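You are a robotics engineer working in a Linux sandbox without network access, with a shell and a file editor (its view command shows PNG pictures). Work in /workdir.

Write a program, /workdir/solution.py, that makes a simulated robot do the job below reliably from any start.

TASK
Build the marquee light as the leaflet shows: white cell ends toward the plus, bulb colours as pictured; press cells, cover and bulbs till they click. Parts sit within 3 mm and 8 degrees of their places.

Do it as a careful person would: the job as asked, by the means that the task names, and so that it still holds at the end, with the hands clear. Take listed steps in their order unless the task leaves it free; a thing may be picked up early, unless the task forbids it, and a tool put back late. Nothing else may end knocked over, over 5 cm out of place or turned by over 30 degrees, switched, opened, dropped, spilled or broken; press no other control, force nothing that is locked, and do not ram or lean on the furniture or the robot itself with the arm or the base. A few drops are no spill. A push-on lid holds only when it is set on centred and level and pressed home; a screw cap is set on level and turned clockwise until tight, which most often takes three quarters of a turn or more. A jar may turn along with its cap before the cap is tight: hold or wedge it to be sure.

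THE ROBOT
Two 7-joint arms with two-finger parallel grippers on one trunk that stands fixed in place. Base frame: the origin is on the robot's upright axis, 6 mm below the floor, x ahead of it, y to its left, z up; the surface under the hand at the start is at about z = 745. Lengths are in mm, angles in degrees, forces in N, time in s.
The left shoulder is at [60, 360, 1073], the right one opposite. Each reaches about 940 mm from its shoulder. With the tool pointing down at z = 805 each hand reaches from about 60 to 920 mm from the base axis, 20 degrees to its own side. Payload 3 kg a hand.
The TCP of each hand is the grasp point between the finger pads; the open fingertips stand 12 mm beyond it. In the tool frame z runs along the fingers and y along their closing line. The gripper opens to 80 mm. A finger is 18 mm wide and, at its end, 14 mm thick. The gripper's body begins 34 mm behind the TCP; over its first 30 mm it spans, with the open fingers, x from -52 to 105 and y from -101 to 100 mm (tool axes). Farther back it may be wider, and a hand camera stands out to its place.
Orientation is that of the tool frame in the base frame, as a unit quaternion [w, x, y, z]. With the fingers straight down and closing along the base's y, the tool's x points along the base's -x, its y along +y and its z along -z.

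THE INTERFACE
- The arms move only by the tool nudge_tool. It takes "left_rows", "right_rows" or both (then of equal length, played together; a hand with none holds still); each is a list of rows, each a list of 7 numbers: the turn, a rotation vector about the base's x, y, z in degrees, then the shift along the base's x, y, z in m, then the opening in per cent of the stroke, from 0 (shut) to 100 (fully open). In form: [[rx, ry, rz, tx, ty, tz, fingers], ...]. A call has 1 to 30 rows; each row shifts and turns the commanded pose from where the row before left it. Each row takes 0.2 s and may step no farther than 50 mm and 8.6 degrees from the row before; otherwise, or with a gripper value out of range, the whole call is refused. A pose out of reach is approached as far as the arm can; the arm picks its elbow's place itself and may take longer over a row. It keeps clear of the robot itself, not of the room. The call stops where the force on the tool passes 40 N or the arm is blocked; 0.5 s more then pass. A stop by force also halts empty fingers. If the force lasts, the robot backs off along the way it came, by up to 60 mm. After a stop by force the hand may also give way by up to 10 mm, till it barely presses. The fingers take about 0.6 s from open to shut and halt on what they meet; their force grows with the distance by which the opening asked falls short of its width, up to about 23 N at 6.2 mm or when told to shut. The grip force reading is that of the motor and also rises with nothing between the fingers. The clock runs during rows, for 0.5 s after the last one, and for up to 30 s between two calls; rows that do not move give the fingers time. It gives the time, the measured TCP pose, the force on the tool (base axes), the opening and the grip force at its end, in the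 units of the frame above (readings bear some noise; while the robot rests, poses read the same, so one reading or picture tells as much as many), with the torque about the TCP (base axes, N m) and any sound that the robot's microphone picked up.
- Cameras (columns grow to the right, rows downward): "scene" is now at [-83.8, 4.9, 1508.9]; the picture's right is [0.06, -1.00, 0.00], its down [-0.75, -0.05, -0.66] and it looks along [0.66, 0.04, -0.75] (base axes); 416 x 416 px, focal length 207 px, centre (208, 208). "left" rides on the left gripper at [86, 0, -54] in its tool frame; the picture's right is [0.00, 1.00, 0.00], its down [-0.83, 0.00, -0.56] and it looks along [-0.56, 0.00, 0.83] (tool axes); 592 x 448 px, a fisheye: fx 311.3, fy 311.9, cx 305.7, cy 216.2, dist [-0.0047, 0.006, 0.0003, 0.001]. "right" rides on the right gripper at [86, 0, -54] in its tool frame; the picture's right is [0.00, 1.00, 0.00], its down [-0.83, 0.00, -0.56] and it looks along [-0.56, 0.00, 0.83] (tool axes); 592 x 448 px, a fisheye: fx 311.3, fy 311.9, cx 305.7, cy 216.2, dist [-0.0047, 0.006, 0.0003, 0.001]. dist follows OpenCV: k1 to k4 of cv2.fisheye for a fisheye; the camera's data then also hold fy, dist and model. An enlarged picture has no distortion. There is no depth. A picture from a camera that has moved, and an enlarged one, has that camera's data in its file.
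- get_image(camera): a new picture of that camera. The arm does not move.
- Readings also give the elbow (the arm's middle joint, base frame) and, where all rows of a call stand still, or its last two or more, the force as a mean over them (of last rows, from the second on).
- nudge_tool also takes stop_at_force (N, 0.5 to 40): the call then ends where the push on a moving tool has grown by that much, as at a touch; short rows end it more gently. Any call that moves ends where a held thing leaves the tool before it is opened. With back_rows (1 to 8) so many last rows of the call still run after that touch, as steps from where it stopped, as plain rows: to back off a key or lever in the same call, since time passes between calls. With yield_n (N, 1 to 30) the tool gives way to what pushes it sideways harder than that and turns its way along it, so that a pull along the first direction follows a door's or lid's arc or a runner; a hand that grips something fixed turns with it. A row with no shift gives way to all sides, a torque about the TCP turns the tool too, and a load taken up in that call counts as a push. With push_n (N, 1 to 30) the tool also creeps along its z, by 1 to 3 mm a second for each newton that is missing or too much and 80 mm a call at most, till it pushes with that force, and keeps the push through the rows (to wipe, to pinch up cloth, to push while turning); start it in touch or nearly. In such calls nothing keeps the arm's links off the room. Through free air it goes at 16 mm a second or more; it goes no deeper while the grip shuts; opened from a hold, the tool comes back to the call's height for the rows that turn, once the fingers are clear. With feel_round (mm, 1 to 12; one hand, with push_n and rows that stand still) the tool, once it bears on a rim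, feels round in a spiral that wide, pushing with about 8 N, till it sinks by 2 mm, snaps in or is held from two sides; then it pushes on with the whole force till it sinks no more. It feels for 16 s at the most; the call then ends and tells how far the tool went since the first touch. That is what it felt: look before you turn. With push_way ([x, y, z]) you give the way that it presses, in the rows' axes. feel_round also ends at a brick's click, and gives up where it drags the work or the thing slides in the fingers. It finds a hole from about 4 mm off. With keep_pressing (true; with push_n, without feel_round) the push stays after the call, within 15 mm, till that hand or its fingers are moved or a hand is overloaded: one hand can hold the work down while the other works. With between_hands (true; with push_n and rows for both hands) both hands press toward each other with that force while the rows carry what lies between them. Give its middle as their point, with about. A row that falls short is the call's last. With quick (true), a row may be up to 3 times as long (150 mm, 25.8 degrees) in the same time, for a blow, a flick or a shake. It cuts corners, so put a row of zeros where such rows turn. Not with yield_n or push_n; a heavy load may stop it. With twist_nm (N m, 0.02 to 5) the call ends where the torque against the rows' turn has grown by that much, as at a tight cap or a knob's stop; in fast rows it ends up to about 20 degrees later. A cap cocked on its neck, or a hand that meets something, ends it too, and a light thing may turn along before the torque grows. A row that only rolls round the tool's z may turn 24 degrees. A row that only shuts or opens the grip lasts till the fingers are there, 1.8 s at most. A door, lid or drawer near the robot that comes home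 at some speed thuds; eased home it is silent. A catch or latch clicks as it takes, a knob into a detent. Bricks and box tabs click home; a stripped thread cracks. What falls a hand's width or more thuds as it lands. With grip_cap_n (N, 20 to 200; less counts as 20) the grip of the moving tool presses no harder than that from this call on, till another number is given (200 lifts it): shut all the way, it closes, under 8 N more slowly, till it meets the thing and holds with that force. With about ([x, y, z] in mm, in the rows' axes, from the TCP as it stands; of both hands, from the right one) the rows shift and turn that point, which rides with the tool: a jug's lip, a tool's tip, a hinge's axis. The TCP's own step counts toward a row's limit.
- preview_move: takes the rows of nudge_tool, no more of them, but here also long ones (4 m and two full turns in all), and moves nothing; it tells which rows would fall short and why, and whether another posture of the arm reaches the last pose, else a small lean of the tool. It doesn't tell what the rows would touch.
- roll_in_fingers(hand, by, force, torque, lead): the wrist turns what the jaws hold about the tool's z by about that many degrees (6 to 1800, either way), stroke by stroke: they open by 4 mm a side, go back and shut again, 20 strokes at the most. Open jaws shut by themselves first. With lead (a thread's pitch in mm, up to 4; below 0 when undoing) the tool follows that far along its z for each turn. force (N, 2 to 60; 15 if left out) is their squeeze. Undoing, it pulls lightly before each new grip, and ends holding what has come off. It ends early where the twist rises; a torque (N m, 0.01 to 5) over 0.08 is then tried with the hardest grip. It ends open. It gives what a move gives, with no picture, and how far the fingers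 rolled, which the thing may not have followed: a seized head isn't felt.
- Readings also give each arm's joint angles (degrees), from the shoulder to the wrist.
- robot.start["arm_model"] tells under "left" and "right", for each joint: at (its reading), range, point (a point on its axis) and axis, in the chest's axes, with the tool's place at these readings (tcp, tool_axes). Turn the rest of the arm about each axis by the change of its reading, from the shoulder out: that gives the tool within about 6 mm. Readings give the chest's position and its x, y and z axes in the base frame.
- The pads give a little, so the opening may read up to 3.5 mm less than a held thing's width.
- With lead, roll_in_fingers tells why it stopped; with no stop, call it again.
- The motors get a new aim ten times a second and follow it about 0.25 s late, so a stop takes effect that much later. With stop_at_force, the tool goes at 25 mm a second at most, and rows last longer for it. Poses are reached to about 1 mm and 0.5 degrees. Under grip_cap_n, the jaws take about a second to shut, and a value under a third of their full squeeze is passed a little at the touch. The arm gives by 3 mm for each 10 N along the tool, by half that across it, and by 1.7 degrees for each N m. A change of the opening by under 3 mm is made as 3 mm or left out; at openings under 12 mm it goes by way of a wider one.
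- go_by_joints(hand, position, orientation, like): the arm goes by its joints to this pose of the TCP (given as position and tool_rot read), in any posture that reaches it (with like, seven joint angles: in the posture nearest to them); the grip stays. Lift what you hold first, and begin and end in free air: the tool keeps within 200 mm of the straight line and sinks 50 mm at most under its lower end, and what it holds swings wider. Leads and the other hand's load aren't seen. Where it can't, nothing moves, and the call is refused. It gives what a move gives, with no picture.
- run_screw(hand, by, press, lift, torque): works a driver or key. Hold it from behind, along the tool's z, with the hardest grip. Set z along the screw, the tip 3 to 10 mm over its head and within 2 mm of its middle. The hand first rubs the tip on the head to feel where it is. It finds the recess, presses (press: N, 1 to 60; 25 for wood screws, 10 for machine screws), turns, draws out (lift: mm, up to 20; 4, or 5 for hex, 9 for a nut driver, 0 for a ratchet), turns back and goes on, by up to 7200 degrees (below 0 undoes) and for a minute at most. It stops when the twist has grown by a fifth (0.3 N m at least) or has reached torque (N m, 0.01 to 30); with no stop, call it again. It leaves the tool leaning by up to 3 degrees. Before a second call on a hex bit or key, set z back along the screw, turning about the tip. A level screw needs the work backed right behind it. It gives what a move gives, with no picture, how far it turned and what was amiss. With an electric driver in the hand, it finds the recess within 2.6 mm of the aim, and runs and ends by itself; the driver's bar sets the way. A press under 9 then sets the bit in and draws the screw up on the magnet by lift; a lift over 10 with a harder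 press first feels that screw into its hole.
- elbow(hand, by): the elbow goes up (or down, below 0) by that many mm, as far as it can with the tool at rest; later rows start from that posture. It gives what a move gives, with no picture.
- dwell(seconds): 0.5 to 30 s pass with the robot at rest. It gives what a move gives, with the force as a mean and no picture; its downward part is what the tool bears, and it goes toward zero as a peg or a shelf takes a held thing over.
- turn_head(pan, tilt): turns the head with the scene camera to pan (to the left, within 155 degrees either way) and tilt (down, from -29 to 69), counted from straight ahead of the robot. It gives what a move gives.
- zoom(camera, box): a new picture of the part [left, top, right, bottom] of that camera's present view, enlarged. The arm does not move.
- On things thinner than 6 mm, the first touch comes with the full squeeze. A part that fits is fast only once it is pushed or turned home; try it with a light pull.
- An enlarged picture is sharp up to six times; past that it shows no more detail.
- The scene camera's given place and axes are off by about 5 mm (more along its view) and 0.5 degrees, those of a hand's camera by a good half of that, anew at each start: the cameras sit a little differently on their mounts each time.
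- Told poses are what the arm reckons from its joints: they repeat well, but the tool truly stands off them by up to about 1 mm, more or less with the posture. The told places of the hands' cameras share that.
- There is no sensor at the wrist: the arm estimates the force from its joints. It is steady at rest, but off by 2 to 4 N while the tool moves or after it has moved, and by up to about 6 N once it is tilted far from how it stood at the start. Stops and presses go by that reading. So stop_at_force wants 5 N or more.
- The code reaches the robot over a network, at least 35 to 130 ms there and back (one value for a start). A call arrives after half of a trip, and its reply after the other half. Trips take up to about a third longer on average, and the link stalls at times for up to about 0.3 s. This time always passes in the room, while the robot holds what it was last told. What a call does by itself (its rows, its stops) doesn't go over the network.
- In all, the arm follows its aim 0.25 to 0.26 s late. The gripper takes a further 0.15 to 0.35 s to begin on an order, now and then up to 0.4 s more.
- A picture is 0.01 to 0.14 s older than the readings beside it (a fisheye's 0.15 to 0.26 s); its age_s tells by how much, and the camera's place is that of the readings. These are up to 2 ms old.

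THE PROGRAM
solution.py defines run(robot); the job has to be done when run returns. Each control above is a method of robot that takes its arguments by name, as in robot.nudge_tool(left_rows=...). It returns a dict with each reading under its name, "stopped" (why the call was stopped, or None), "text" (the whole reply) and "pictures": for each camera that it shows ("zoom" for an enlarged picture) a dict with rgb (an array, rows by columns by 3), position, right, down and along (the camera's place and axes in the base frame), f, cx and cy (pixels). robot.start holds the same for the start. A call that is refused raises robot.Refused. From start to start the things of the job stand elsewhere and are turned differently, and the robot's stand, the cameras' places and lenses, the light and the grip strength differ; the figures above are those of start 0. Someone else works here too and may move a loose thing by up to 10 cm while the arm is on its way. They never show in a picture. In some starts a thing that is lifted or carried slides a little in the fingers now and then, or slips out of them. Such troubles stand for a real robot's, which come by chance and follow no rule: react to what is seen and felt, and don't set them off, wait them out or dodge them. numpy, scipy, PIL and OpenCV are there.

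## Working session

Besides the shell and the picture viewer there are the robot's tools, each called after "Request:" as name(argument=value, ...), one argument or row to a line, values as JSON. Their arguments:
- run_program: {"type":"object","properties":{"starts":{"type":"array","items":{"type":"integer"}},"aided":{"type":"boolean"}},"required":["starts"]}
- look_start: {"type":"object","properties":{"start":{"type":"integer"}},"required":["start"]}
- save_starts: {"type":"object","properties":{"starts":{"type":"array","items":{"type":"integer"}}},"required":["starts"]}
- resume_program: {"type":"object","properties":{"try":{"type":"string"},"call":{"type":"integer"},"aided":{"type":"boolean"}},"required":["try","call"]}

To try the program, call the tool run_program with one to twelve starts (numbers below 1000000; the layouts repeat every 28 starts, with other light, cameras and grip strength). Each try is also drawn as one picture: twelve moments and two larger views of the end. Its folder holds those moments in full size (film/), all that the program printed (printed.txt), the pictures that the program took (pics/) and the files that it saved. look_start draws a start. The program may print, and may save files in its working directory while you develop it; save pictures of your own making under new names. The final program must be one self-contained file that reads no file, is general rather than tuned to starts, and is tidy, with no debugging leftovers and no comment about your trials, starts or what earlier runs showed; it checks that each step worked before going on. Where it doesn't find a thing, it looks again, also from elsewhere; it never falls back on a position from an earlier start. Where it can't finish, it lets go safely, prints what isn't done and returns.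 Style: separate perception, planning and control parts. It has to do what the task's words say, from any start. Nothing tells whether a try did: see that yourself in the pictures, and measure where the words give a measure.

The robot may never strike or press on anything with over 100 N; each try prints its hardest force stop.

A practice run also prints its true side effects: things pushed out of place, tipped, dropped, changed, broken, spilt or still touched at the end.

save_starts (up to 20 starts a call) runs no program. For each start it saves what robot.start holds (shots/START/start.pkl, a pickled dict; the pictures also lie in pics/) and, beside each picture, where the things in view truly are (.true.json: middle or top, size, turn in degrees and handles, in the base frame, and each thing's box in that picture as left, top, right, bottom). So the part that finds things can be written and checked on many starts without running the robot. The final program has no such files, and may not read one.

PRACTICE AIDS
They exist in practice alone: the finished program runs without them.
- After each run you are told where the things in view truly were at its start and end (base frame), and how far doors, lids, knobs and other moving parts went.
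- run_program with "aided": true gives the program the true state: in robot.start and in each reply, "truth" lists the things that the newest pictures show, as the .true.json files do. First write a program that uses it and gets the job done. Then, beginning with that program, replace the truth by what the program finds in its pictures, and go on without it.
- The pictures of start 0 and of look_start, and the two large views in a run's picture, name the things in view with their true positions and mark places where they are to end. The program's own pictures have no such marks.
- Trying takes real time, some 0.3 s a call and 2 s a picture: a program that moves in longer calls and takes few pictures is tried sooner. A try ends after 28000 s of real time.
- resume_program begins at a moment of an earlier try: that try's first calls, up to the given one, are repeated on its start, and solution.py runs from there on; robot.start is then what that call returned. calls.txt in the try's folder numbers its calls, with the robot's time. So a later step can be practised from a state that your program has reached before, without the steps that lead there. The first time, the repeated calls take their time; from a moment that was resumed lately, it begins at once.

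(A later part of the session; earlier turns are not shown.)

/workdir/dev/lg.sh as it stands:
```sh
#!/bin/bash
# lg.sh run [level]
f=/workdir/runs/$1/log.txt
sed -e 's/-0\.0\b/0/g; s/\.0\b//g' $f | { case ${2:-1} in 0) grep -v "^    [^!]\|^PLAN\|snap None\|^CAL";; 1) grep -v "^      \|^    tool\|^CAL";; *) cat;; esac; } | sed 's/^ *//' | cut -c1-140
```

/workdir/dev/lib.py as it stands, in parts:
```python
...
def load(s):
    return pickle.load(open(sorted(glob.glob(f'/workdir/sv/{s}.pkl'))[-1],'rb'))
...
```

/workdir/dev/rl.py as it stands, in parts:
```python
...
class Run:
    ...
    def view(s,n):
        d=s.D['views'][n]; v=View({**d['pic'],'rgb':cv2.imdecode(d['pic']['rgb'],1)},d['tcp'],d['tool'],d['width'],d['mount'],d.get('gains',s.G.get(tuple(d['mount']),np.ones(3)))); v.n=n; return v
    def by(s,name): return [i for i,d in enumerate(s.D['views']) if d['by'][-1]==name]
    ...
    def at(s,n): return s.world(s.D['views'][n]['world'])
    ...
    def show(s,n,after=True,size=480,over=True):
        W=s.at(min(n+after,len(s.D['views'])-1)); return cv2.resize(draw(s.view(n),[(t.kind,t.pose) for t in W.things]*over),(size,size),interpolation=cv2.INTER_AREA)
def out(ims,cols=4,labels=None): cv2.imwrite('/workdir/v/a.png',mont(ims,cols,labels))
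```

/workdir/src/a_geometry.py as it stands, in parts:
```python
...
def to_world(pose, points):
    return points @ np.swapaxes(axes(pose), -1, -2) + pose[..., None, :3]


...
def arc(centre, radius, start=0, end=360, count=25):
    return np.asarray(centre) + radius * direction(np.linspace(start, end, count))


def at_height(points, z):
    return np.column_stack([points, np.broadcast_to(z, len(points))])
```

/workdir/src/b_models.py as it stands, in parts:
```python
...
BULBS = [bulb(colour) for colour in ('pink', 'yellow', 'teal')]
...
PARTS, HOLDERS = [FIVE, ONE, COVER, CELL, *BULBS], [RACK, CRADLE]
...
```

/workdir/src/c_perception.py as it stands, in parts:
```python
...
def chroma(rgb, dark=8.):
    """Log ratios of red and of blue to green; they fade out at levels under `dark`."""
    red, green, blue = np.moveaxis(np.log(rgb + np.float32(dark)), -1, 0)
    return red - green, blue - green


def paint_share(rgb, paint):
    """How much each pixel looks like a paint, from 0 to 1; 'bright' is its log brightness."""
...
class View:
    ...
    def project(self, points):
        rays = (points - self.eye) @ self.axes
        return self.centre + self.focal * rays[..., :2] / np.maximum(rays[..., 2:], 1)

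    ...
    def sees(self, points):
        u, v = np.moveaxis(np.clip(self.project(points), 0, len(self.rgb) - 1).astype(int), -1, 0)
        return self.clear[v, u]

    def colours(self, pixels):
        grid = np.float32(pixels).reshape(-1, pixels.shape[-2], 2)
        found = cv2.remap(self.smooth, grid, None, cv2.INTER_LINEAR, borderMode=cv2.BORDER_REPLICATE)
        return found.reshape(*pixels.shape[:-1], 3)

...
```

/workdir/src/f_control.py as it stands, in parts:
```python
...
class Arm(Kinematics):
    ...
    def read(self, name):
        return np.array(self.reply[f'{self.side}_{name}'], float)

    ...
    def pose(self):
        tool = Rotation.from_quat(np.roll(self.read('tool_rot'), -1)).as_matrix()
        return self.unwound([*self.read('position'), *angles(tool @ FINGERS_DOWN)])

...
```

```bash
cd /workdir && cat > dev/sb.sh <<'EOF'
#!/bin/bash
# sb.sh prefix : setbacks with the line before
for d in /workdir/runs/$1*; do echo "== $(basename $d) plans $(grep -c ^PLAN $d/log.txt) table $(grep -c 'table$' $d/log.txt) home $(grep -c 'PRESS_HOME True' $d/log.txt)/$(grep -c PRESS_HOME $d/log.txt) lineups $(grep -c '^    tool' $d/log.txt)"
sed -e 's/-0\.0\b/0/g; s/\.0\b//g' $d/log.txt | awk '/^PLAN/{p=$2} /^    (hover|held)/{l=$0} /^    board/{if($(NF-1)<=0.4)l=$0} /^Trying/{sub(/Trying again: (the )?/,""); sub(/^ +/,"",l); print "P" p, $0, (/where it was|shifted|askew/?l:""); next} /^    !/&&!/snap None/{print "P" p $0; next} /check.*False/{print "P" p $0; next} /^[A-Za-z]/&&!/^(PLAN|CAL|Not done)/&&!/^SURVEY.*\{\}/{print}' | cut -c1-150; done
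EOF
chmod +x dev/sb.sh; dev/sb.sh 018
```

```text
== 018_start29 plans 20 table 3 home 2/2 lineups 20
SHIFT left [728.6 43.6 744.7 75.3 0 0] [696.5 67.4 744.7 75.3 0 0] 11.466079899941905
P7    ! 569.1 pop None [715.3 147.6 788.7] [4.3 2.9 1.4] 20.7
All parts are in their places.
END sim 1475 real 1662 cpu 46
== 018_start30 plans 20 table 2 home 1/1 lineups 18
P4    ! 335.9 None  the held thing left the tool; the commanded  [562.6 442.6 816.2] [-1.3 2.6 -1.8] 0
P4 stopped in row 4 (left hand): the held thing left the tool; the commanded pose is now the measured one 
P6    check v47 numeral one 0.48 [0.6 0.4 0.5 0.1 0 0] False
P11 pink bulb does not go in 
P12 there is no way to take the pink bulb 
P15 there is no way to take the pink bulb 
P16 there is no way to take the pink bulb 
P17 there is no way to take the pink bulb 
P18 there is no way to take the pink bulb 
P19 there is no way to take the pink bulb 
Stopping: dev setbacks
END sim 1174 real 1207 cpu 47
== 018_start32 plans 19 table 4 home 1/1 lineups 21
P7 board is no longer where it was board v48 [0 0 0 0] 0.36 z733.2
P9 board is no longer where it was board v55 [0 0 0 0] 0.36 z734.2
P12    ! 837.4 None  the force on the tool passed its limit at 40 [567.8 64 778.3] [-4.7 -0.7 3.3] 20.6
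P12 stopped in row 1 (right hand): the force on the tool passed its limit at 40 N (the readings are from after the stop); the commanded pose is now th
P13 board is no longer where it was board v73 [0 0 0 0] 0.30 z733.8
P15 pink bulb does not go in 
P17 pink bulb does not go in 
P18 board is no longer where it was board v118 [0 0 0 0] 0.39 z733.2
Stopping: dev failures
END sim 1372 real 1450 cpu 45
== 018_start35 plans 20 table 5 home 0/0 lineups 15
SHIFT left [778.4 137.1 744.9 174.9 0 0] [739 144 744.9 174.9 0 0] 2.830490509228288
P12 yellow bulb is not where it was hover v73 [-0.5 0.6 0 -0.7 0 0] 0.45
P15    check v88 yellow bulb 0.18 [2.6 2.4 0 0.1 0 0] False
P17 yellow bulb is not where it was hover v96 [0.4 1.1 0 0.9 0 0] 0.29
P18 yellow bulb has shifted in the fingers held v110 [0.1 0.9 0.2] [0.1 -0.1 -0.2] 0.12 w 20.5
Stopping: a part is nowhere to be seen
END sim 1351 real 1482 cpu 61
== 018_start40 plans 23 table 3 home 2/3 lineups 17
P15 there is no way to take the yellow bulb 
P16 there is no way to take the yellow bulb 
P17 there is no way to take the yellow bulb 
P18 there is no way to take the yellow bulb 
P19 there is no way to take the yellow bulb 
P20 there is no way to take the yellow bulb 
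P21 there is no way to take the yellow bulb 
P22 there is no way to take the yellow bulb 
Stopping: dev setbacks
END sim 1248 real 1415 cpu 49
== 018_start41 plans 4 table 1 home 0/0 lineups 2
P2 fingers missed the cell 
Stopping: a part is nowhere to be seen
END sim 517 real 481 cpu 47
== 018_start43 plans 5 table 0 home 0/0 lineups 2
P0    ! 115.4 None  the force on the tool changed by as much as  [603.7 -104.4 762.1] [-0.8 -3.5 -0.2] 29.3
P0 stopped in row 7 (left hand): the force on the tool changed by as much as was asked; the commanded pose now lies on the row's line, as far along as
P2    ! 197.4 None  the force on the tool changed by as much as  [595.9 -104.3 760.7] [-0.5 1.4 2.2] 29.3
P2 stopped in row 7 (right hand): the force on the tool changed by as much as was asked; the commanded pose now lies on the row's line, as far along a
P3 cell has shifted in the fingers held v31 [0.6 -0.1 -0.9] [-0.6 2.1 0.1] 0.28 w 13.2
Stopping: a part is nowhere to be seen
END sim 533 real 519 cpu 51
== 018_start54 plans 30 table 7 home 3/3 lineups 34
P2    ! 241.6 None  the force on the tool changed by as much as  [538.9 297.4 777.2] [0.2 0.7 2.7] 0
P4 numeral five is not where it was hover v38 [5.2 -1.3 0.1 0.1 0 0] 0.10
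P7    ! 442.9 None  the held thing left the tool; the commanded  [653.1 343.5 836] [1 0.1 1.4] 0
P7 stopped in row 15 (left hand): the held thing left the tool; the commanded pose is now the measured one 
P7    check v54 numeral one 0.46 [0.5 0.5 0.4 0.2 0 0] False
P10    ! 617.5 None  the arm was blocked; the commanded pose is n [882.7 37.8 748.8] [-0.7 2.6 0.7] 37.1
P15 board is no longer where it was board v98 [0 0 0 0] 0.32 z730.9
P17    ! 1118.8 None  the force on the tool changed by as much as  [558.8 85.3 757.6] [-1.9 0.6 3.3] 22.1
P18    ! 1156 None  the force on the tool changed by as much as  [575.8 86.6 753.8] [2 0.6 4.6] 28.6
P18 stopped in row 10 (left hand): the force on the tool changed by as much as was asked; the commanded pose now lies on the row's line, as far along 
P19    ! 1181.9 None  the force on the tool changed by as much as  [576.3 86.3 754.7] [2.5 0.2 6.4] 27.5
P19 stopped in row 9 (left hand): the force on the tool changed by as much as was asked; the commanded pose now lies on the row's line, as far along a
P21    ! 1262.6 None  the force on the tool changed by as much as  [575.7 85.5 755.1] [1.3 -0.2 6.1] 28.6
P21 stopped in row 9 (left hand): the force on the tool changed by as much as was asked; the commanded pose now lies on the row's line, as far along a
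P23 yellow bulb does not go in 
All parts are in their places.
END sim 1851 real 2104 cpu 71
```

```bash
cd /workdir && cat > dev/pl.sh <<'EOF'
#!/bin/bash
# pl.sh run planno [level]
/workdir/dev/lg.sh $1 ${3:-2} | awk -v n=$2 '/^PLAN/{on=($2==n)} on' | sed 's/^insert err/i/; s/^press err/p/'
EOF
chmod +x dev/pl.sh; dev/pl.sh 018_start29 7; echo; dev/pl.sh 018_start32 12; echo; dev/pl.sh 018_start32 15;  echo; dev/pl.sh 018_start30 11 | head -18; echo; dev/pl.sh 018_start54 23 | head -18
```

```text
PLAN 7 532.2 pink bulb [867.1 -270.2 755.8 39.7 16 0] right c=2.9 r=812 [0 0 0 0 -24 2.5 1] -> [714.2 146.9 787.8 -173.7 50 0] [85 -2.6]
hover v57 [-0.6 -0.2 0.1 -0.2 0 0] 1.00
board v58 [0.1 0.4 0.3 0.2] 0.68 z744.7
held v59 [-0.1 0.2 -0.7] [0 0.2 0.4] 1.00 w 20.7
tool [714.6 147.6 787.8 -173.4 49.8 -0.4]
i [-0.1 0 0.4] z 10.4 F [-0.5 1 2] 20.7
i [0 0.1 0.1] z 7.1 F [-1 1.6 2.3] 20.7
i [-0.2 0.1 0.7] z 2.2 F [-0.8 1.2 1.6] 20.7
p [0.1 0.2 1.5] z 1.7 F [-1.8 0.2 3.4] 20.7
p [-0.5 0.1 3.4] z 1.6 F [-4.7 -2 7.8] 20.7
p [-1 0.2 5] z 1.6 F [-5.4 -2.5 9.5] 20.7
p [-1.5 0.1 6.4] z 1.5 F [-8.7 -4.4 13.3] 20.7
p [-1.9 0 8] z 1.5 F [-9.4 -5.1 15.2] 20.7
p [-1.9 0.4 9] z 1 F [-9.7 -5.2 18.5] 20.7
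! 568.4 snap None [716.2 148.6 788.5] [-9.1 -6.6 20.8] 20.7
p [-2.2 0.5 10.7] z 0.7 F [-9.1 -6.6 20.8] 20.7
! 569.1 pop None [715.3 147.6 788.7] [4.3 2.9 1.4] 20.7
p [0.7 0 0.2] z 0.9 F [4.3 2.9 1.4] 20.7
! 570.5 snap None [714.3 147.9 788.5] [0.2 1 2.2] 29.7
board v60 [0 -0.6 -0.4 -0.2] 0.88 z744.3

PLAN 12 803 pink bulb [645.3 -295.9 745.3 -1.9 16 0] right c=2.8 r=589 [0 0 0 0 -24 2.5 1] -> [565.9 64.6 777.4 165.1 50 0] [85 -2.6]
hover v67 [0.9 -0.5 0.2 0.6 0 0] 1.00
board v68 [-0.6 0 0.8 0.7] 0.77 z734.8
held v69 [-0.3 -0.2 -1.5] [0 0.4 0.2] 1.00 w 20.6
tool [567.4 63.8 777.5 165.7 49.6 -0.2]
i [-0.3 0.2 0] z 10 F [-1.2 -0.7 0.3] 20.6
i [-0.3 0.1 0.5] z 7.5 F [-1.3 -0.2 1.3] 20.6
i [-0.3 0.1 -0.4] z 1.1 F [-2 -1.8 -0.3] 20.6
p [-0.9 0.3 1.6] z 0.7 F [-2.3 -1.1 2.5] 20.6
p [-1.2 0.4 3.4] z 0.6 F [-4.7 -1.3 7.8] 20.6
p [-1.6 0.5 5.1] z 0.7 F [-5.9 -2.4 12.6] 20.6
p [-2 0.6 6.5] z 0.7 F [-6.6 -2.9 15.3] 20.6
p [-2.4 0.7 7.9] z 0.6 F [-9.5 -4.7 20.1] 20.6
p [-2.9 0.8 9.4] z 0.5 F [-10.2 -5.3 22.8] 20.6
! 837.4 None  the force on the tool passed its limit at 40 [567.8 64 778.3] [-4.7 -0.7 3.3] 20.6
Trying again: stopped in row 1 (right hand): the force on the tool passed its limit at 40 N (the readings are from after the stop); the comm
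board v70 [0.5 0 -0.9 -0.7] 0.88 z733.8

PLAN 15 1021.5 pink bulb [364.3 -254.8 745.4 0.3 16 0] left c=0 r=685 [0 0 0 180 50 2.5 1] -> [702 191.8 780.3 -177 -24 0] [-72 86]
hover v82 [-0.4 -0.3 0 0.4 0 0] 0.96
board v83 [-5 1.8 0.1 0] 0.44 z734.2
held v84 [0.1 -0.1 -0.1] [0 0.2 0] 0.57 w 20.6
tool [696.9 193.4 780.3 -177 -23.8 0]
i [-0.3 -0.3 2.9] z 12.9 F [0.5 0.9 7.5] 20.6
board v85 [0.4 -0.2 -0.1 0] 0.45 z734.1
held v86 [0.1 0.2 0.1] [0 0 -0.4] 0.56 w 20.6
tool [697.2 193.4 780.4 -177.1 -23.8 -0.4]
i [-0.1 -0.2 2.9] z 12.9 F [-2 0.5 7.5] 20.6
board v87 [-0.1 0.1 0.1 0] 0.44 z734.2
held v88 [0 0.5 -0.2] [0.1 0.3 0.1] 0.58 w 20.6
tool [697 194 780.3 -177.1 -23.5 -0.2]
i [0.3 -0.2 2.9] z 12.9 F [-0.4 0.3 6.3] 20.6
board v89 [0 -0.2 0 0] 0.45 z734.2
held v90 [-0.1 -0.3 0.2] [0.1 0.2 0] 0.57 w 20.6
tool [697.1 193.5 780.5 -177.2 -23.3 -0.2]
i [0.9 -0.4 1.8] z 11.8 F [3.3 -3 6.2] 20.6
board v91 [0 0.1 0 0] 0.45 z734.3
held v92 [0.1 -0.2 -0.2] [0 0.4 -0.1] 0.56 w 20.6
tool [696.9 193.3 780.4 -177.2 -23 -0.3]
i [0.4 0.1 3] z 13 F [-1.3 1.4 6] 20.6
board v93 [-0.2 -0.1 -0.1 0] 0.44 z734.2
held v94 [0.1 0 0] [0 0.4 -0.2] 0.55 w 20.6
tool [696.6 193.2 780.4 -177.2 -22.6 -0.5]
i [0.2 0 3.2] z 13.2 F [-1 -0.6 7.7] 20.6
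Trying again: the pink bulb does not go in
board v95 [4.6 -1.1 -0.3 0] 0.89 z733.9

PLAN 11 664.6 pink bulb [481.9 245.6 755.1 128.8 16 0] right c=4.6 r=738 [0 0 0 0 -24 2.5 1] -> [683.9 117.9 787.2 -158.7 50 0] [-72 -44]
hover v65 [0.4 -0.5 -0.1 -1.1 0 0] 1.00
board v66 [0.1 -0.4 0 0] 0.75 z743.8
held v67 [-0.5 0.3 0.9] [0 -1 -0.2] 1.00 w 20.3
tool [683.5 117.6 788 -158.7 51 0.2]
i [0.4 -0.1 0.8] z 10.8 F [1.1 1.1 2.1] 20.3
i [0.6 0 3.7] z 10.7 F [0.6 0.3 8.2] 20.3
board v68 [-0.2 -0.2 0 0] 0.75 z743.8
held v69 [0.4 -0.3 -0.1] [0 0.3 -0.1] 1.00 w 20.3
tool [683.4 117.1 787.7 -158.7 50.6 0.3]
i [0.3 -0.1 0.8] z 10.8 F [0.5 1.6 3.9] 20.3
i [0.3 -0.1 3.8] z 10.8 F [-0.9 0 9.9] 20.3
board v70 [0 0.1 0 0] 0.76 z743.9
held v71 [0 -0.3 -0.8] [0 0.4 0] 1.00 w 20.3
tool [684 117.1 787.2 -158.6 50.2 0.3]
i [0.5 1 1.5] z 11.5 F [0.3 0.9 4] 20.3
board v72 [0 0 0 0] 0.74 z743.9
held v73 [0.4 -0.1 -0.5] [0 0.4 0] 1.00 w 20.3

PLAN 23 1310 yellow bulb [438.7 265 741.4 63.1 16 0] left c=0 r=390 [0 0 0 180 50 2.5 1] -> [660.1 349.9 776.3 4.7 -24 0] [-72 43]
hover v126 [-0.6 -0.1 0 1.6 0 0] 1.00
board v127 [-0.5 0.3 0.4 0] 0.86 z730.5
held v128 [-1.5 0.3 0.7] [0.1 0.3 -0.4] 0.77 w 20.4
tool [658 349.8 776.7 4.6 -23.7 -0.4]
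i [-0.1 0.1 2.3] z 12.3 F [0.3 0 5.1] 20.4
board v129 [-0.2 0 0.4 0] 0.84 z730.8
held v130 [-0.5 -0.1 0.4] [0 -1.2 -1] 0.88 w 20.4
tool [657.1 349.9 777.1 4.5 -24.9 -1.5]
i [0.1 -0.5 1.9] z 11.9 F [-1.6 -0.6 5.4] 20.4
board v131 [0.1 -0.2 -0.1 0] 0.82 z730.7
held v132 [-0.1 -0.1 0.4] [0 -1.6 0.2] 0.86 w 20.4
tool [656.9 349.8 777.1 4.5 -26.5 -1.3]
i [0.6 0.1 1.6] z 11.6 F [1 1.5 5.9] 20.4
board v133 [0 0 -0.1 0] 0.85 z730.7
held v134 [-0.5 0 0] [-0.1 -1.6 -0.4] 0.86 w 20.4
tool [656.3 349.7 776.5 4.5 -28 -1.7]
i [0.6 0.1 2.3] z 12.3 F [-0.6 1 6] 20.4
```

```bash
cd /workdir/dev && cat > sh.py <<'EOF'
from rl import *
# sh.py size cols run:view[n] ...   (n = no overlay)
size,cols=int(sys.argv[1]),int(sys.argv[2]); ims=[]; C={}
for a in sys.argv[3:]:
    r,vs=a.split(':'); R=Run(r)
    for v in vs.split(','):
        im=R.show(int(v.rstrip('n')),size=size,over=not v.endswith('n')); cv2.putText(im,f'{r}:{v}',(3,14),0,.5,(255,255,255),1); ims.append(im)
out(ims,cols)
EOF
python3 sh.py 330 4 32:48n,55n,83n,84n 35:73n,88n,96n,110n 54:98n,130n,38n 30:67n
```

```text
(no output)
```

View /workdir/v/a.png

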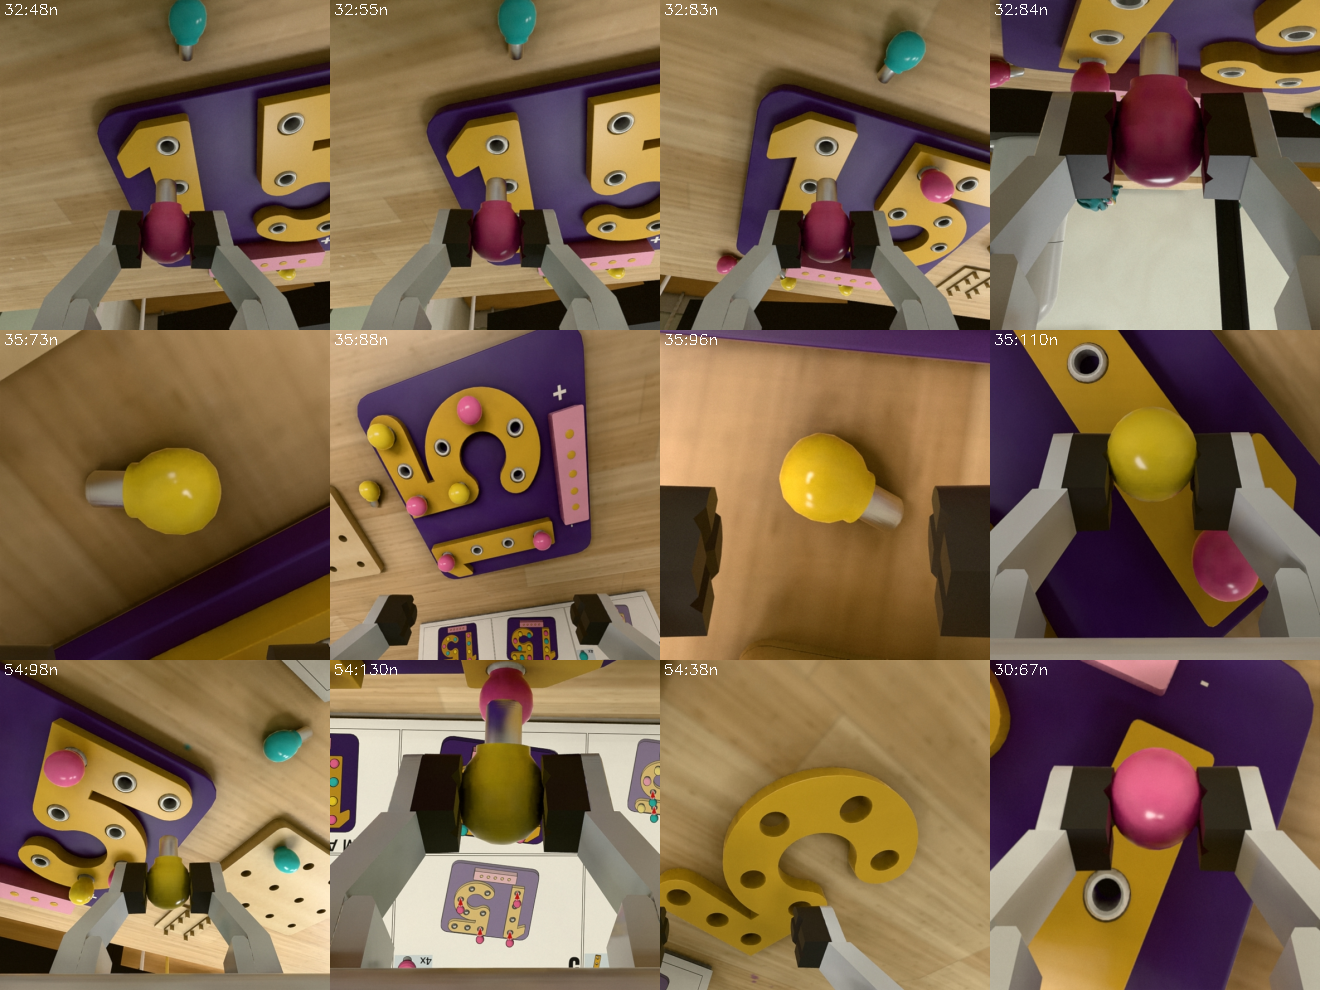

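```bash
cd /workdir/dev && cat > t18.py <<'EOF'
from rl import *
import os
rows=[]
for d in sorted(glob.glob('../runs/018*')):
    R=Run(os.path.basename(d)); print(d[-7:],{tuple(np.round(v['gains'],2).tolist()) for v in R.D['views'][8:]})
    for n in R.by('look_at')+R.by('grip'):
        v=R.view(n); W=R.at(min(n+1,len(R.D['views'])-1))
        for t in W.things:
            if t.kind in HOLDERS: continue
            off={'board':[(-30,0,16),(-30,60,16),(110,40,16)],'numeral five':[(10,87-12,12),(-28,60,12),(38,20,12)],'numeral one':[(0,0,12),(0,43,12),(0,-43,12)],'cover':[(10,9,19),(-30,-9,19)],'cell':[(-8,0,0),(-15,0,0)]}.get(t.kind.name,[(0,0,0),(4,4,0),(-4,-4,0),(4,-4,0),(-4,4,0)])
            P=to_world(t.pose,np.array(off,float))
            if v.sees(P).all():
                rows.append((d[-2:],t.kind.name,*np.median(v.colours(v.project(P)),0)))
                if t.kind in BULBS and t.seat is None:
                    P=at_height(arc(t.pose[:2],28),W.table); rows.append((d[-2:],'wood',*np.median(v.colours(v.project(P)),0)))
pickle.dump(rows,open('cols.pk','wb'))
EOF
python3 t18.py; cat > t19.py <<'EOF'
from rl import *
rows=pickle.load(open('cols.pk','rb')); C={'board':(160,0,120),'numeral five':(0,120,200),'numeral one':(0,120,200),'cover':(200,160,255),'cell':(60,90,0),'pink bulb':(80,0,255),'yellow bulb':(0,220,220),'teal bulb':(200,200,0),'wood':(90,90,90)}
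ims=[]
for dark,k in ((8,170),(40,330)):
    im=np.full((660,660,3),255,np.uint8)
    for g in np.arange(-3,3,.5 if dark==8 else .25):
        cv2.line(im,(int(380+g*k),0),(int(380+g*k),700),(220,220,220) if g else (0,0,0)); cv2.line(im,(0,int(200-g*k)),(700,int(200-g*k)),(220,220,220) if g else (0,0,0))
    for s,n,*rgb in rows:
        a,b=chroma(np.array(rgb),dark); cv2.circle(im,(int(380+a*k),int(200-b*k)),1,C[n],-1)
    ims.append(im)
out(ims,2)
for s in sorted({r[0] for r in rows}):
    print(s,*[(n[:4],np.percentile(np.array(chroma(np.array([r[2:] for r in rows if r[0]==s and r[1]==n]))),[10,50,90],axis=1).T.round(2).tolist()) for n in ('wood','yellow bulb')])
EOF
python3 t19.py
```

```text
start29 {(0.95, 1.0, 1.02), (1.0, 1.0, 0.99)}
start30 {(1.02, 1.0, 0.99), (0.97, 1.0, 1.03)}
start32 {(1.01, 1.0, 0.98), (1.02, 1.0, 0.97)}
start35 {(0.97, 1.0, 1.02), (0.92, 1.0, 1.08)}
start40 {(0.99, 1.0, 1.01), (0.99, 1.0, 1.02)}
start41 {(1.02, 1.0, 0.97), (1.03, 1.0, 0.96)}
start43 {(1.0, 1.0, 0.98), (1.01, 1.0, 0.97)}
start54 {(1.01, 1.0, 1.0), (0.98, 1.0, 1.02)}
29 ('wood', [[0.15, 0.18, 0.21], [-0.42, -0.37, -0.27]]) ('yell', [[0.12, 0.13, 0.14], [-1.44, -1.31, -1.02]])
30 ('wood', [[0.13, 0.2, 0.39], [-0.4, -0.36, 0.07]]) ('yell', [[0.13, 0.14, 0.14], [-1.37, -1.32, -1.29]])
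32 ('wood', [[0.16, 0.19, 0.2], [-0.4, -0.36, -0.3]]) ('yell', [[0.13, 0.14, 0.15], [-1.49, -1.42, -1.28]])
35 ('wood', [[0.15, 0.19, 0.22], [-0.45, -0.35, -0.25]]) ('yell', [[0.12, 0.13, 0.16], [-1.74, -1.45, -1.34]])
40 ('wood', [[0.15, 0.2, 0.21], [-0.45, -0.37, -0.22]]) ('yell', [[0.13, 0.14, 0.15], [-1.61, -1.4, -1.15]])
41 ('wood', [[0.16, 0.19, 0.22], [-0.38, -0.35, -0.26]]) ('yell', [[0.13, 0.14, 0.14], [-1.47, -1.32, -1.18]])
43 ('wood', [[0.14, 0.17, 0.19], [-0.38, -0.32, -0.27]]) ('yell', [[0.12, 0.13, 0.13], [-1.3, -1.12, -0.97]])
54 ('wood', [[0.06, 0.16, 0.2], [-0.38, -0.32, -0.21]]) ('yell', [[0.12, 0.13, 0.14], [-1.51, -1.27, -1.09]])
```

View /workdir/v/a.png

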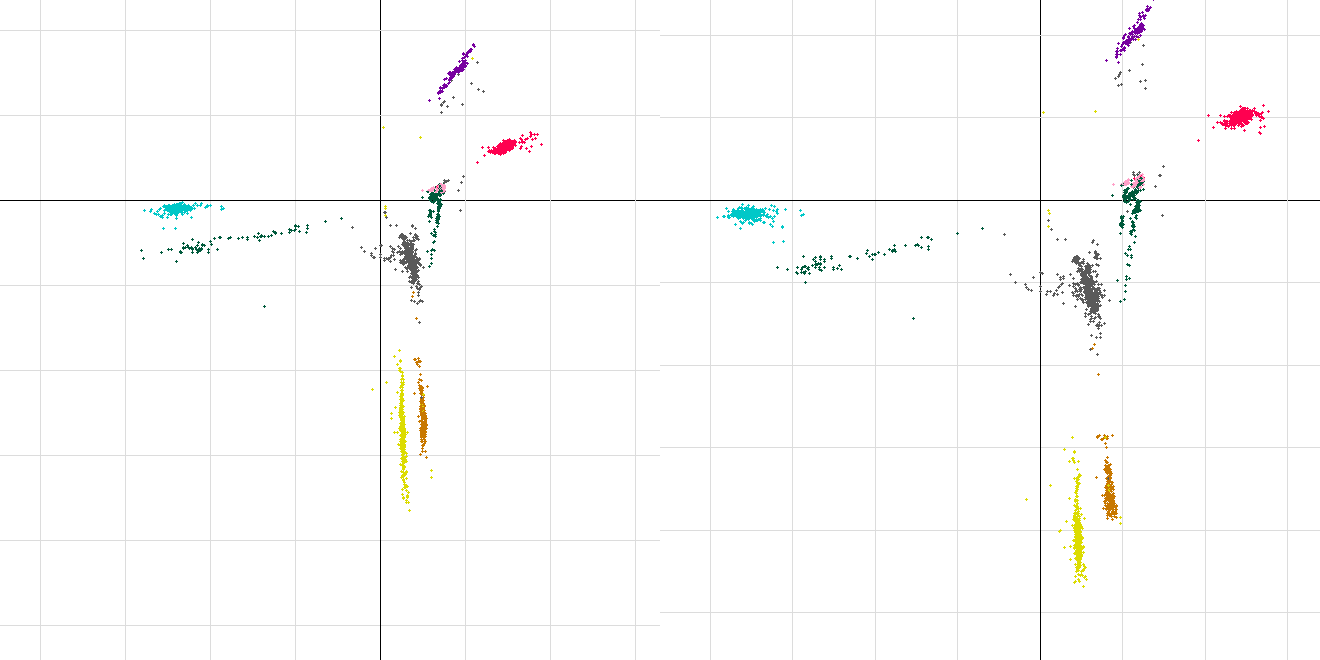

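```bash
cd /workdir/dev && python3 -c "
from rl import *
R=Run(35)
for n,ps in ((73,[(240,210),(240,100),(350,210)]),(96,[(210,200),(210,80),(250,330)]),(110,[(215,165),(160,90),(60,100)])):
    v=R.view(n); print(n,R.D['views'][n]['gains'])
    for x,y in ps: c=v.smooth[y,x]; print('  ',v.rgb[y,x],c,np.array(chroma(c)),np.array(chroma(c,40)))
"
```

```text
73 [0.97 1.   1.02]
   [82 59 21] [81.59 60.07 22.56] [ 0.27 -0.8 ] [ 0.19 -0.47]
   [131  97  54] [125.79  96.93  54.31] [ 0.24 -0.52] [ 0.19 -0.37]
   [78 56 20] [76.7  56.67 20.24] [ 0.27 -0.83] [ 0.19 -0.47]
96 [0.92 1.   1.08]
   [179 135  88] [163.43 135.24  95.2 ] [ 0.18 -0.33] [ 0.15 -0.26]
   [201 154 110] [182.61 153.49 117.34] [ 0.17 -0.25] [ 0.14 -0.21]
   [166 121  48] [159.93 129.7   57.35] [ 0.2  -0.75] [ 0.16 -0.56]
110 [0.97 1.   1.02]
   [140 104  20] [135.29 104.01  19.52] [ 0.25 -1.4 ] [ 0.2  -0.88]
   [127 113  91] [115.87 105.67  84.89] [ 0.09 -0.2 ] [ 0.07 -0.15]
   [50 28 63] [48.04 27.62 63.67] [0.45 0.7 ] [0.26 0.43]
```

```bash
cd /workdir/dev && cat > sp.py <<'EOF'
from rl import *
size=int(sys.argv[1]); ims=[]
for a in sys.argv[2:]:
    r,n,p=a.split(':'); R=Run(r); v=R.view(int(n)); ims+=[R.show(int(n),size=size,over=False),cv2.resize(cv2.cvtColor(np.uint8(255*paint_share(v.smooth,p)),8),(size,size))]
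out(ims,6)
EOF
python3 sp.py 230 35:73:yellow 35:96:yellow 43:31:teal 32:83:purple 32:84:pink 54:130:yellow; python3 -c "
from rl import *
R=Run(35); print(R.view(73).rgb.shape)"; cd ..; dev/lg.sh 018_start35 1 | awk '/PLAN 18/,0'; dev/lg.sh 018_start41 1;  dev/lg.sh 018_start43 1 | grep -v "^Not\|^board"
```

```text
(592, 592, 3)
PLAN 18 1104.2 yellow bulb [697 0.6 756.1 333.5 16 0] left c=10.6 r=732 [0 0 0 0 -24 2.5 1] -> [807.5 95.4 787.9 -127.6 50 0] [-72 43]
hover v108 [0.6 -2.7 0.1 -0.7 0 0] 1.00
board v109 [-0.6 1.2 -0.1 0] 0.67 z744.5
held v110 [0.1 0.9 0.2] [0.1 -0.1 -0.2] 0.12 w 20.5
Trying again: the yellow bulb has shifted in the fingers
board v111 [0.8 -0.9 0.3 0] 0.78 z744.8
PLAN 19 1184.9 yellow bulb [532.2 -232.4 755.9 0.2 16 0] left c=0 r=756 [0 0 0 180 50 2.5 1] -> [809.4 104.3 790.9 -67.6 -24 0] [-72 43]
hover v115 [1.1 0.3 0 0 0 0] 1.00
board v116 [-0.8 -0.4 0.6 0] 0.60 z745.3
held v117 [-1.3 -0.4 0.4] [0 0.4 0.2] 0.93 w 20.8
! 1236.3 snap None [809.5 104.1 791.5] [-11.7 2.4 20.1] 20.8
board v118 [0.5 0.6 -0.6 -0.1] 0.83 z744.7
SURVEY 1267.1 {}
SURVEY 1298.7 {}
SURVEY 1332.2 {}
Stopping: a part is nowhere to be seen
Not done: 1 x yellow bulb not fitted
Not done: 4 x teal bulb not fitted
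END sim 1351 real 1482 cpu 61
SURVEY 66.5 {}
board v16 [-0.1 -0.1 0.3 0] 0.97 z748.2
PLAN 0 94.6 cell [871.2 67.8 755 286.7 0 0] left c=17.6 r=862 [0 0 0 -90 36 5.5 0] -> [482.1 257.2 765 -150 36 0] table
hover v18 [-0.9 0.2 0.1 0.1 0 0] 0.87
PLAN 1 136.4 cell [474.3 253.4 755 300.3 0 0] left c=3.4 r=428 [0 0 0 0 0 5.5 1] -> [560.5 264 778.4 -81.1 0 0] [-28.9 -90.2]
hover v20 [0.6 -0.5 0.1 -0.5 0 0] 0.98
board v21 [0.4 0.4 0.5 0] 0.97 z748.7
held v22 [0.4 0.5 -1.3] [-0.4 -0.2 -0.1] 0.86 w 13.2
! 167.5 snap None [560.8 264 777.6] [0.6 1.6 10.7] 13.2
board v23 [-0.2 -0.1 -0.6 -0.2] 0.96 z748.1
PLAN 2 192.8 cell [619.9 -110.6 755.2 22.2 0 0] left c=3.4 r=731 [0 0 0 0 0 5.5 1] -> [569.6 207.4 778.3 -81.2 0 0] [28.9 -90.2]
hover v25 [0.4 0 0.1 0 0 0] 0.98
Trying again: the fingers missed the cell
board v26 [-0.1 0.1 0 0] 0.96 z748.1
PLAN 3 248.9 cell [668.6 -168.8 755.2 272.8 0 0] right c=3.5 r=638 [0 0 0 180 0 5.5 1] -> [569.5 207.4 778.3 98.8 0 0] [28.9 -90.2]
hover v29 [-0.1 0.5 0 -0.2 0 0] 0.91
board v30 [-0.4 1.1 0 0] 0.88 z748.1
held v31 [-0.1 -0.4 -0.7] [0 0.1 -0.2] 0.86 w 13.2
! 282.3 snap None [569.2 208.4 780] [0.9 -2.6 5.8] 13.2
board v32 [-0.3 -1.6 -0.1 0] 0.96 z748
SURVEY 346.8 {}
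SURVEY 395.8 {}
SURVEY 443.1 {}
SURVEY 489.2 {}
Stopping: a part is nowhere to be seen
Not done: 1 x cover not fitted
Not done: 1 x numeral five not fitted
Not done: 1 x numeral one not fitted
Not done: 4 x pink bulb not fitted
Not done: 4 x yellow bulb not fitted
Not done: 4 x teal bulb not fitted
END sim 517 real 481 cpu 47
SURVEY 70.3 {}
PLAN 0 94 cell [599 -104.7 740.8 -1.1 0 0] left c=3.4 r=712 [0 0 0 0 0 5.5 1] -> [484.2 113.3 763.5 -94.2 0 0] [28.9 -90.2]
hover v18 [4.7 0.7 0.2 -0.4 0 0] 0.86
! 115.4 None  the force on the tool changed by as much as  [603.7 -104.4 762.1] [-0.8 -3.5 -0.2] 29.3
Trying again: stopped in row 7 (left hand): the force on the tool changed by as much as was asked; the commanded pose now lies on the row's 
PLAN 1 136.9 cell [590.5 -320.2 740.9 237.9 0 0] right c=3.4 r=532 [0 0 0 180 0 5.5 1] -> [488.9 171.3 764.2 85.6 0 0] [-28.9 -90.2]
hover v21 [-0.1 0.6 0.1 0.2 0 0] 0.98
held v23 [0.9 -0.2 -0.1] [0.1 -0.4 0] 0.96 w 13
! 169.8 snap None [488.3 171.8 765] [2.2 -2.3 10.4] 13
PLAN 2 185.8 cell [599 -104.3 740.7 -1.2 0 0] right c=3.4 r=597 [0 0 0 180 0 5.5 1] -> [484.3 113.1 763.4 85.8 0 0] [28.9 -90.2]
hover v26 [-4.2 -0.1 0.2 0.2 0 0] 0.88
! 197.4 None  the force on the tool changed by as much as  [595.9 -104.3 760.7] [-0.5 1.4 2.2] 29.3
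Trying again: stopped in row 7 (right hand): the force on the tool changed by as much as was asked; the commanded pose now lies on the row's
PLAN 3 213.3 cell [599.3 -104.4 740.6 -1.2 0 0] right c=4.8 r=597 [0 0 0 180 36 5.5 1] -> [484.3 113.7 766.3 85.8 36 0] [28.9 -90.2]
hover v29 [-1.6 -0.5 0.1 0.3 0 0] 0.92
held v31 [0.6 -0.1 -0.9] [-0.6 2.1 0.1] 0.28 w 13.2
Trying again: the cell has shifted in the fingers
PLAN 4 285.1 cell [525.1 313.4 740.8 40 0 0] left c=3.4 r=468 [0 0 0 0 0 5.5 1] -> [484.1 113.3 763.9 -94.2 0 0] [28.9 -90.2]
hover v34 [1 0.3 0.2 -0.3 0 0] 0.98
held v36 [0.9 0.3 -0.8] [-0.5 -1.2 0.1] 0.86 w 13.2
! 319.7 snap None [483.8 111.5 764.8] [-2.8 -2.1 7.8] 13.2
SURVEY 371 {}
SURVEY 419 {}
SURVEY 461.1 {}
SURVEY 507.3 {}
Stopping: a part is nowhere to be seen
END sim 533 real 519 cpu 51
```

View /workdir/v/a.png

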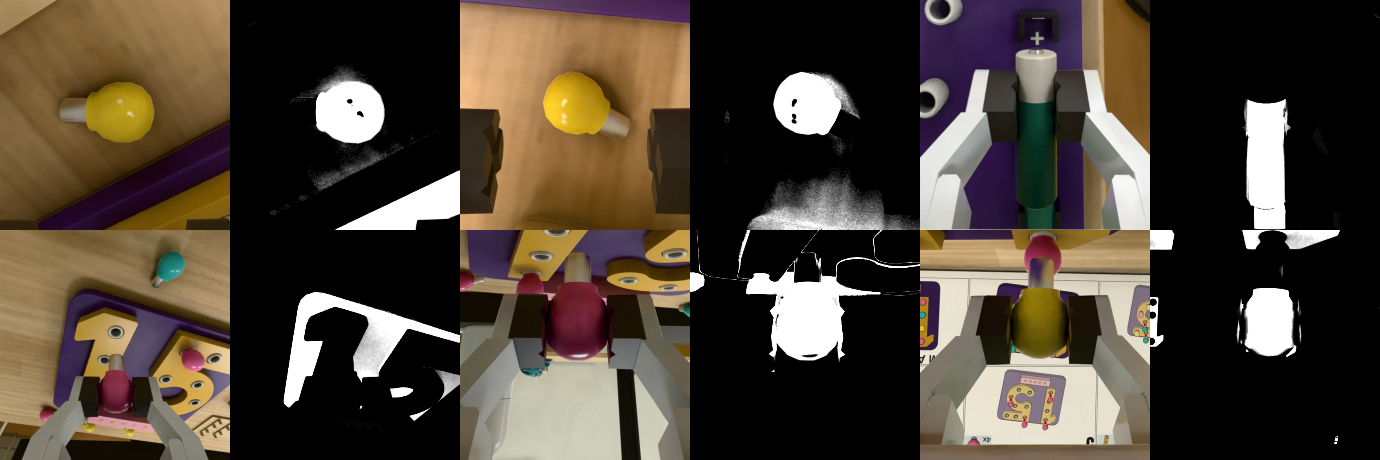

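```bash
cd /workdir/dev && cat > ins.py <<'EOF'
import re,sys,glob,numpy as np
rows=[]
for f in sorted(sum((glob.glob(f'/workdir/runs/{p}*/log.txt') for p in sys.argv[1:]),[])):
    for blk in re.split(r'^PLAN ',open(f).read(),flags=re.M)[1:]:
        head=blk.split('\n')[0]; m=re.match(r'(\d+) \S+ ([a-z ]+) \[.*?\] (\w+).*-> \[(.*?)\]',head)
        if not m or '    tool' not in blk: continue
        tool=np.array(m[4].split(),float); zs=[]
        for att in blk.split('    tool')[1:]:
            z=re.findall(r'insert err .*? z (\S+)',att); zs.append(z[-1] if z else '-')
        for e,F in re.findall(r'press err \[(.*?)\] z \S+ F \[(.*?)\]',blk.split('check v')[0]):
            e,F=np.array(e.split(),float),np.array(F.split(),float); d=tool[:2]-[60,360 if m[3]=='left' else -360]; r=np.hypot(*d); d/=r
            if e[2]>1: rows.append([r,tool[4],e[:2]@d,e[2],F[:2]@d,F[2],'bulb' in m[2],e[:2]@[-d[1],d[0]],F[:2]@[-d[1],d[0]]])
        if len(zs)>1: print(f.split('/')[-2][-7:],m[1],m[2],m[3],tool[4],*zs)
A=np.array(rows); A=A[A[:,6]>0]
for lo,hi in ((300,600),(600,700),(700,780),(780,900)):
    B=A[(A[:,0]>lo)&(A[:,0]<hi)]; X=np.c_[B[:,2:4],np.ones(len(B))]
    print(lo,len(B),'Fr',np.linalg.lstsq(X,B[:,4],rcond=None)[0].round(2),'Fz',np.linalg.lstsq(X,B[:,5],rcond=None)[0].round(2),'Ft',np.linalg.lstsq(np.c_[B[:,[7,3]],np.ones(len(B))],B[:,8],rcond=None)[0].round(2))
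EOF
python3 ins.py 018; python3 -c "
from rl import *
R=Run(32); ims=[R.show(83,False,440),R.show(48,False,440)]
R=Run(54); ims+=[R.show(98,False,440)]
R=Run(43); ims+=[R.show(18,True,440)]
R=Run(41); ims+=[R.show(33,False,440)]
R=Run(30); ims+=[R.show(47,False,440)]
out(ims,3)"; grep CAL ../runs/018_start32/log.txt
```

```text
start29 2 cover left -12.0 10.6 2.4
start29 10 yellow bulb left -24.0 10.3 4.1
start29 16 teal bulb right -34.0 11.5 2.5
start30 7 numeral one left 0.1 4.7 1.9
start30 11 pink bulb right 50.0 10.7 10.8 11.5 11.1 11.3 11.8
start30 14 pink bulb left -24.0 12.4 12.4 1.8
start32 15 pink bulb left -24.0 12.9 12.9 12.9 11.8 13.0 13.2
start32 17 pink bulb left -24.0 12.9 12.8 12.5 12.3 12.9 13.2
start35 2 cell left 0.0 11.1 7.4
start35 15 yellow bulb right 45.0 9.5 0.7
start40 5 pink bulb left 50.0 9.9 10.4 2.1
start40 13 yellow bulb left -24.0 9.8 2.1
start40 14 yellow bulb right -34.0 11.8 11.5 1.9
start54 3 cover left -0.0 11.2 2.2
start54 9 pink bulb left -24.0 4.9 5.0 6.1 12.3 4.2
start54 14 yellow bulb right -24.0 12.4 12.1 1.6
start54 23 yellow bulb left -24.0 12.3 11.9 11.6 12.3 12.1 12.3
start54 24 yellow bulb left -24.0 11.8 11.8 2.6
start54 27 teal bulb right -24.0 12.4 12.4 2.5
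300 22 Fr [ 2.65 -0.69  0.6 ] Fz [-0.34  2.33  1.97] Ft [0.58 0.16 0.61]
600 80 Fr [ 2.47 -0.87  0.65] Fz [-0.19  1.86  2.6 ] Ft [ 1.26 -0.04 -0.2 ]
700 113 Fr [ 2.46 -1.11  1.54] Fz [-1.81  1.74  1.22] Ft [0.27 0.06 0.68]
780 111 Fr [ 1.97 -1.    0.56] Fz [-0.82  1.55  1.89] Ft [-0.03  0.    0.02]
CAL [0.1, -1.33, 5.66, -0.08, 0.03, -0.44] [595.5 144.9 734.9 255.7 -0.0 -0.0]
CAL [-3.85, 0.61, 6.28, 0.28, 0.27, 0.0] [595.0 144.0 733.6 255.1 0.0 -0.0]
```

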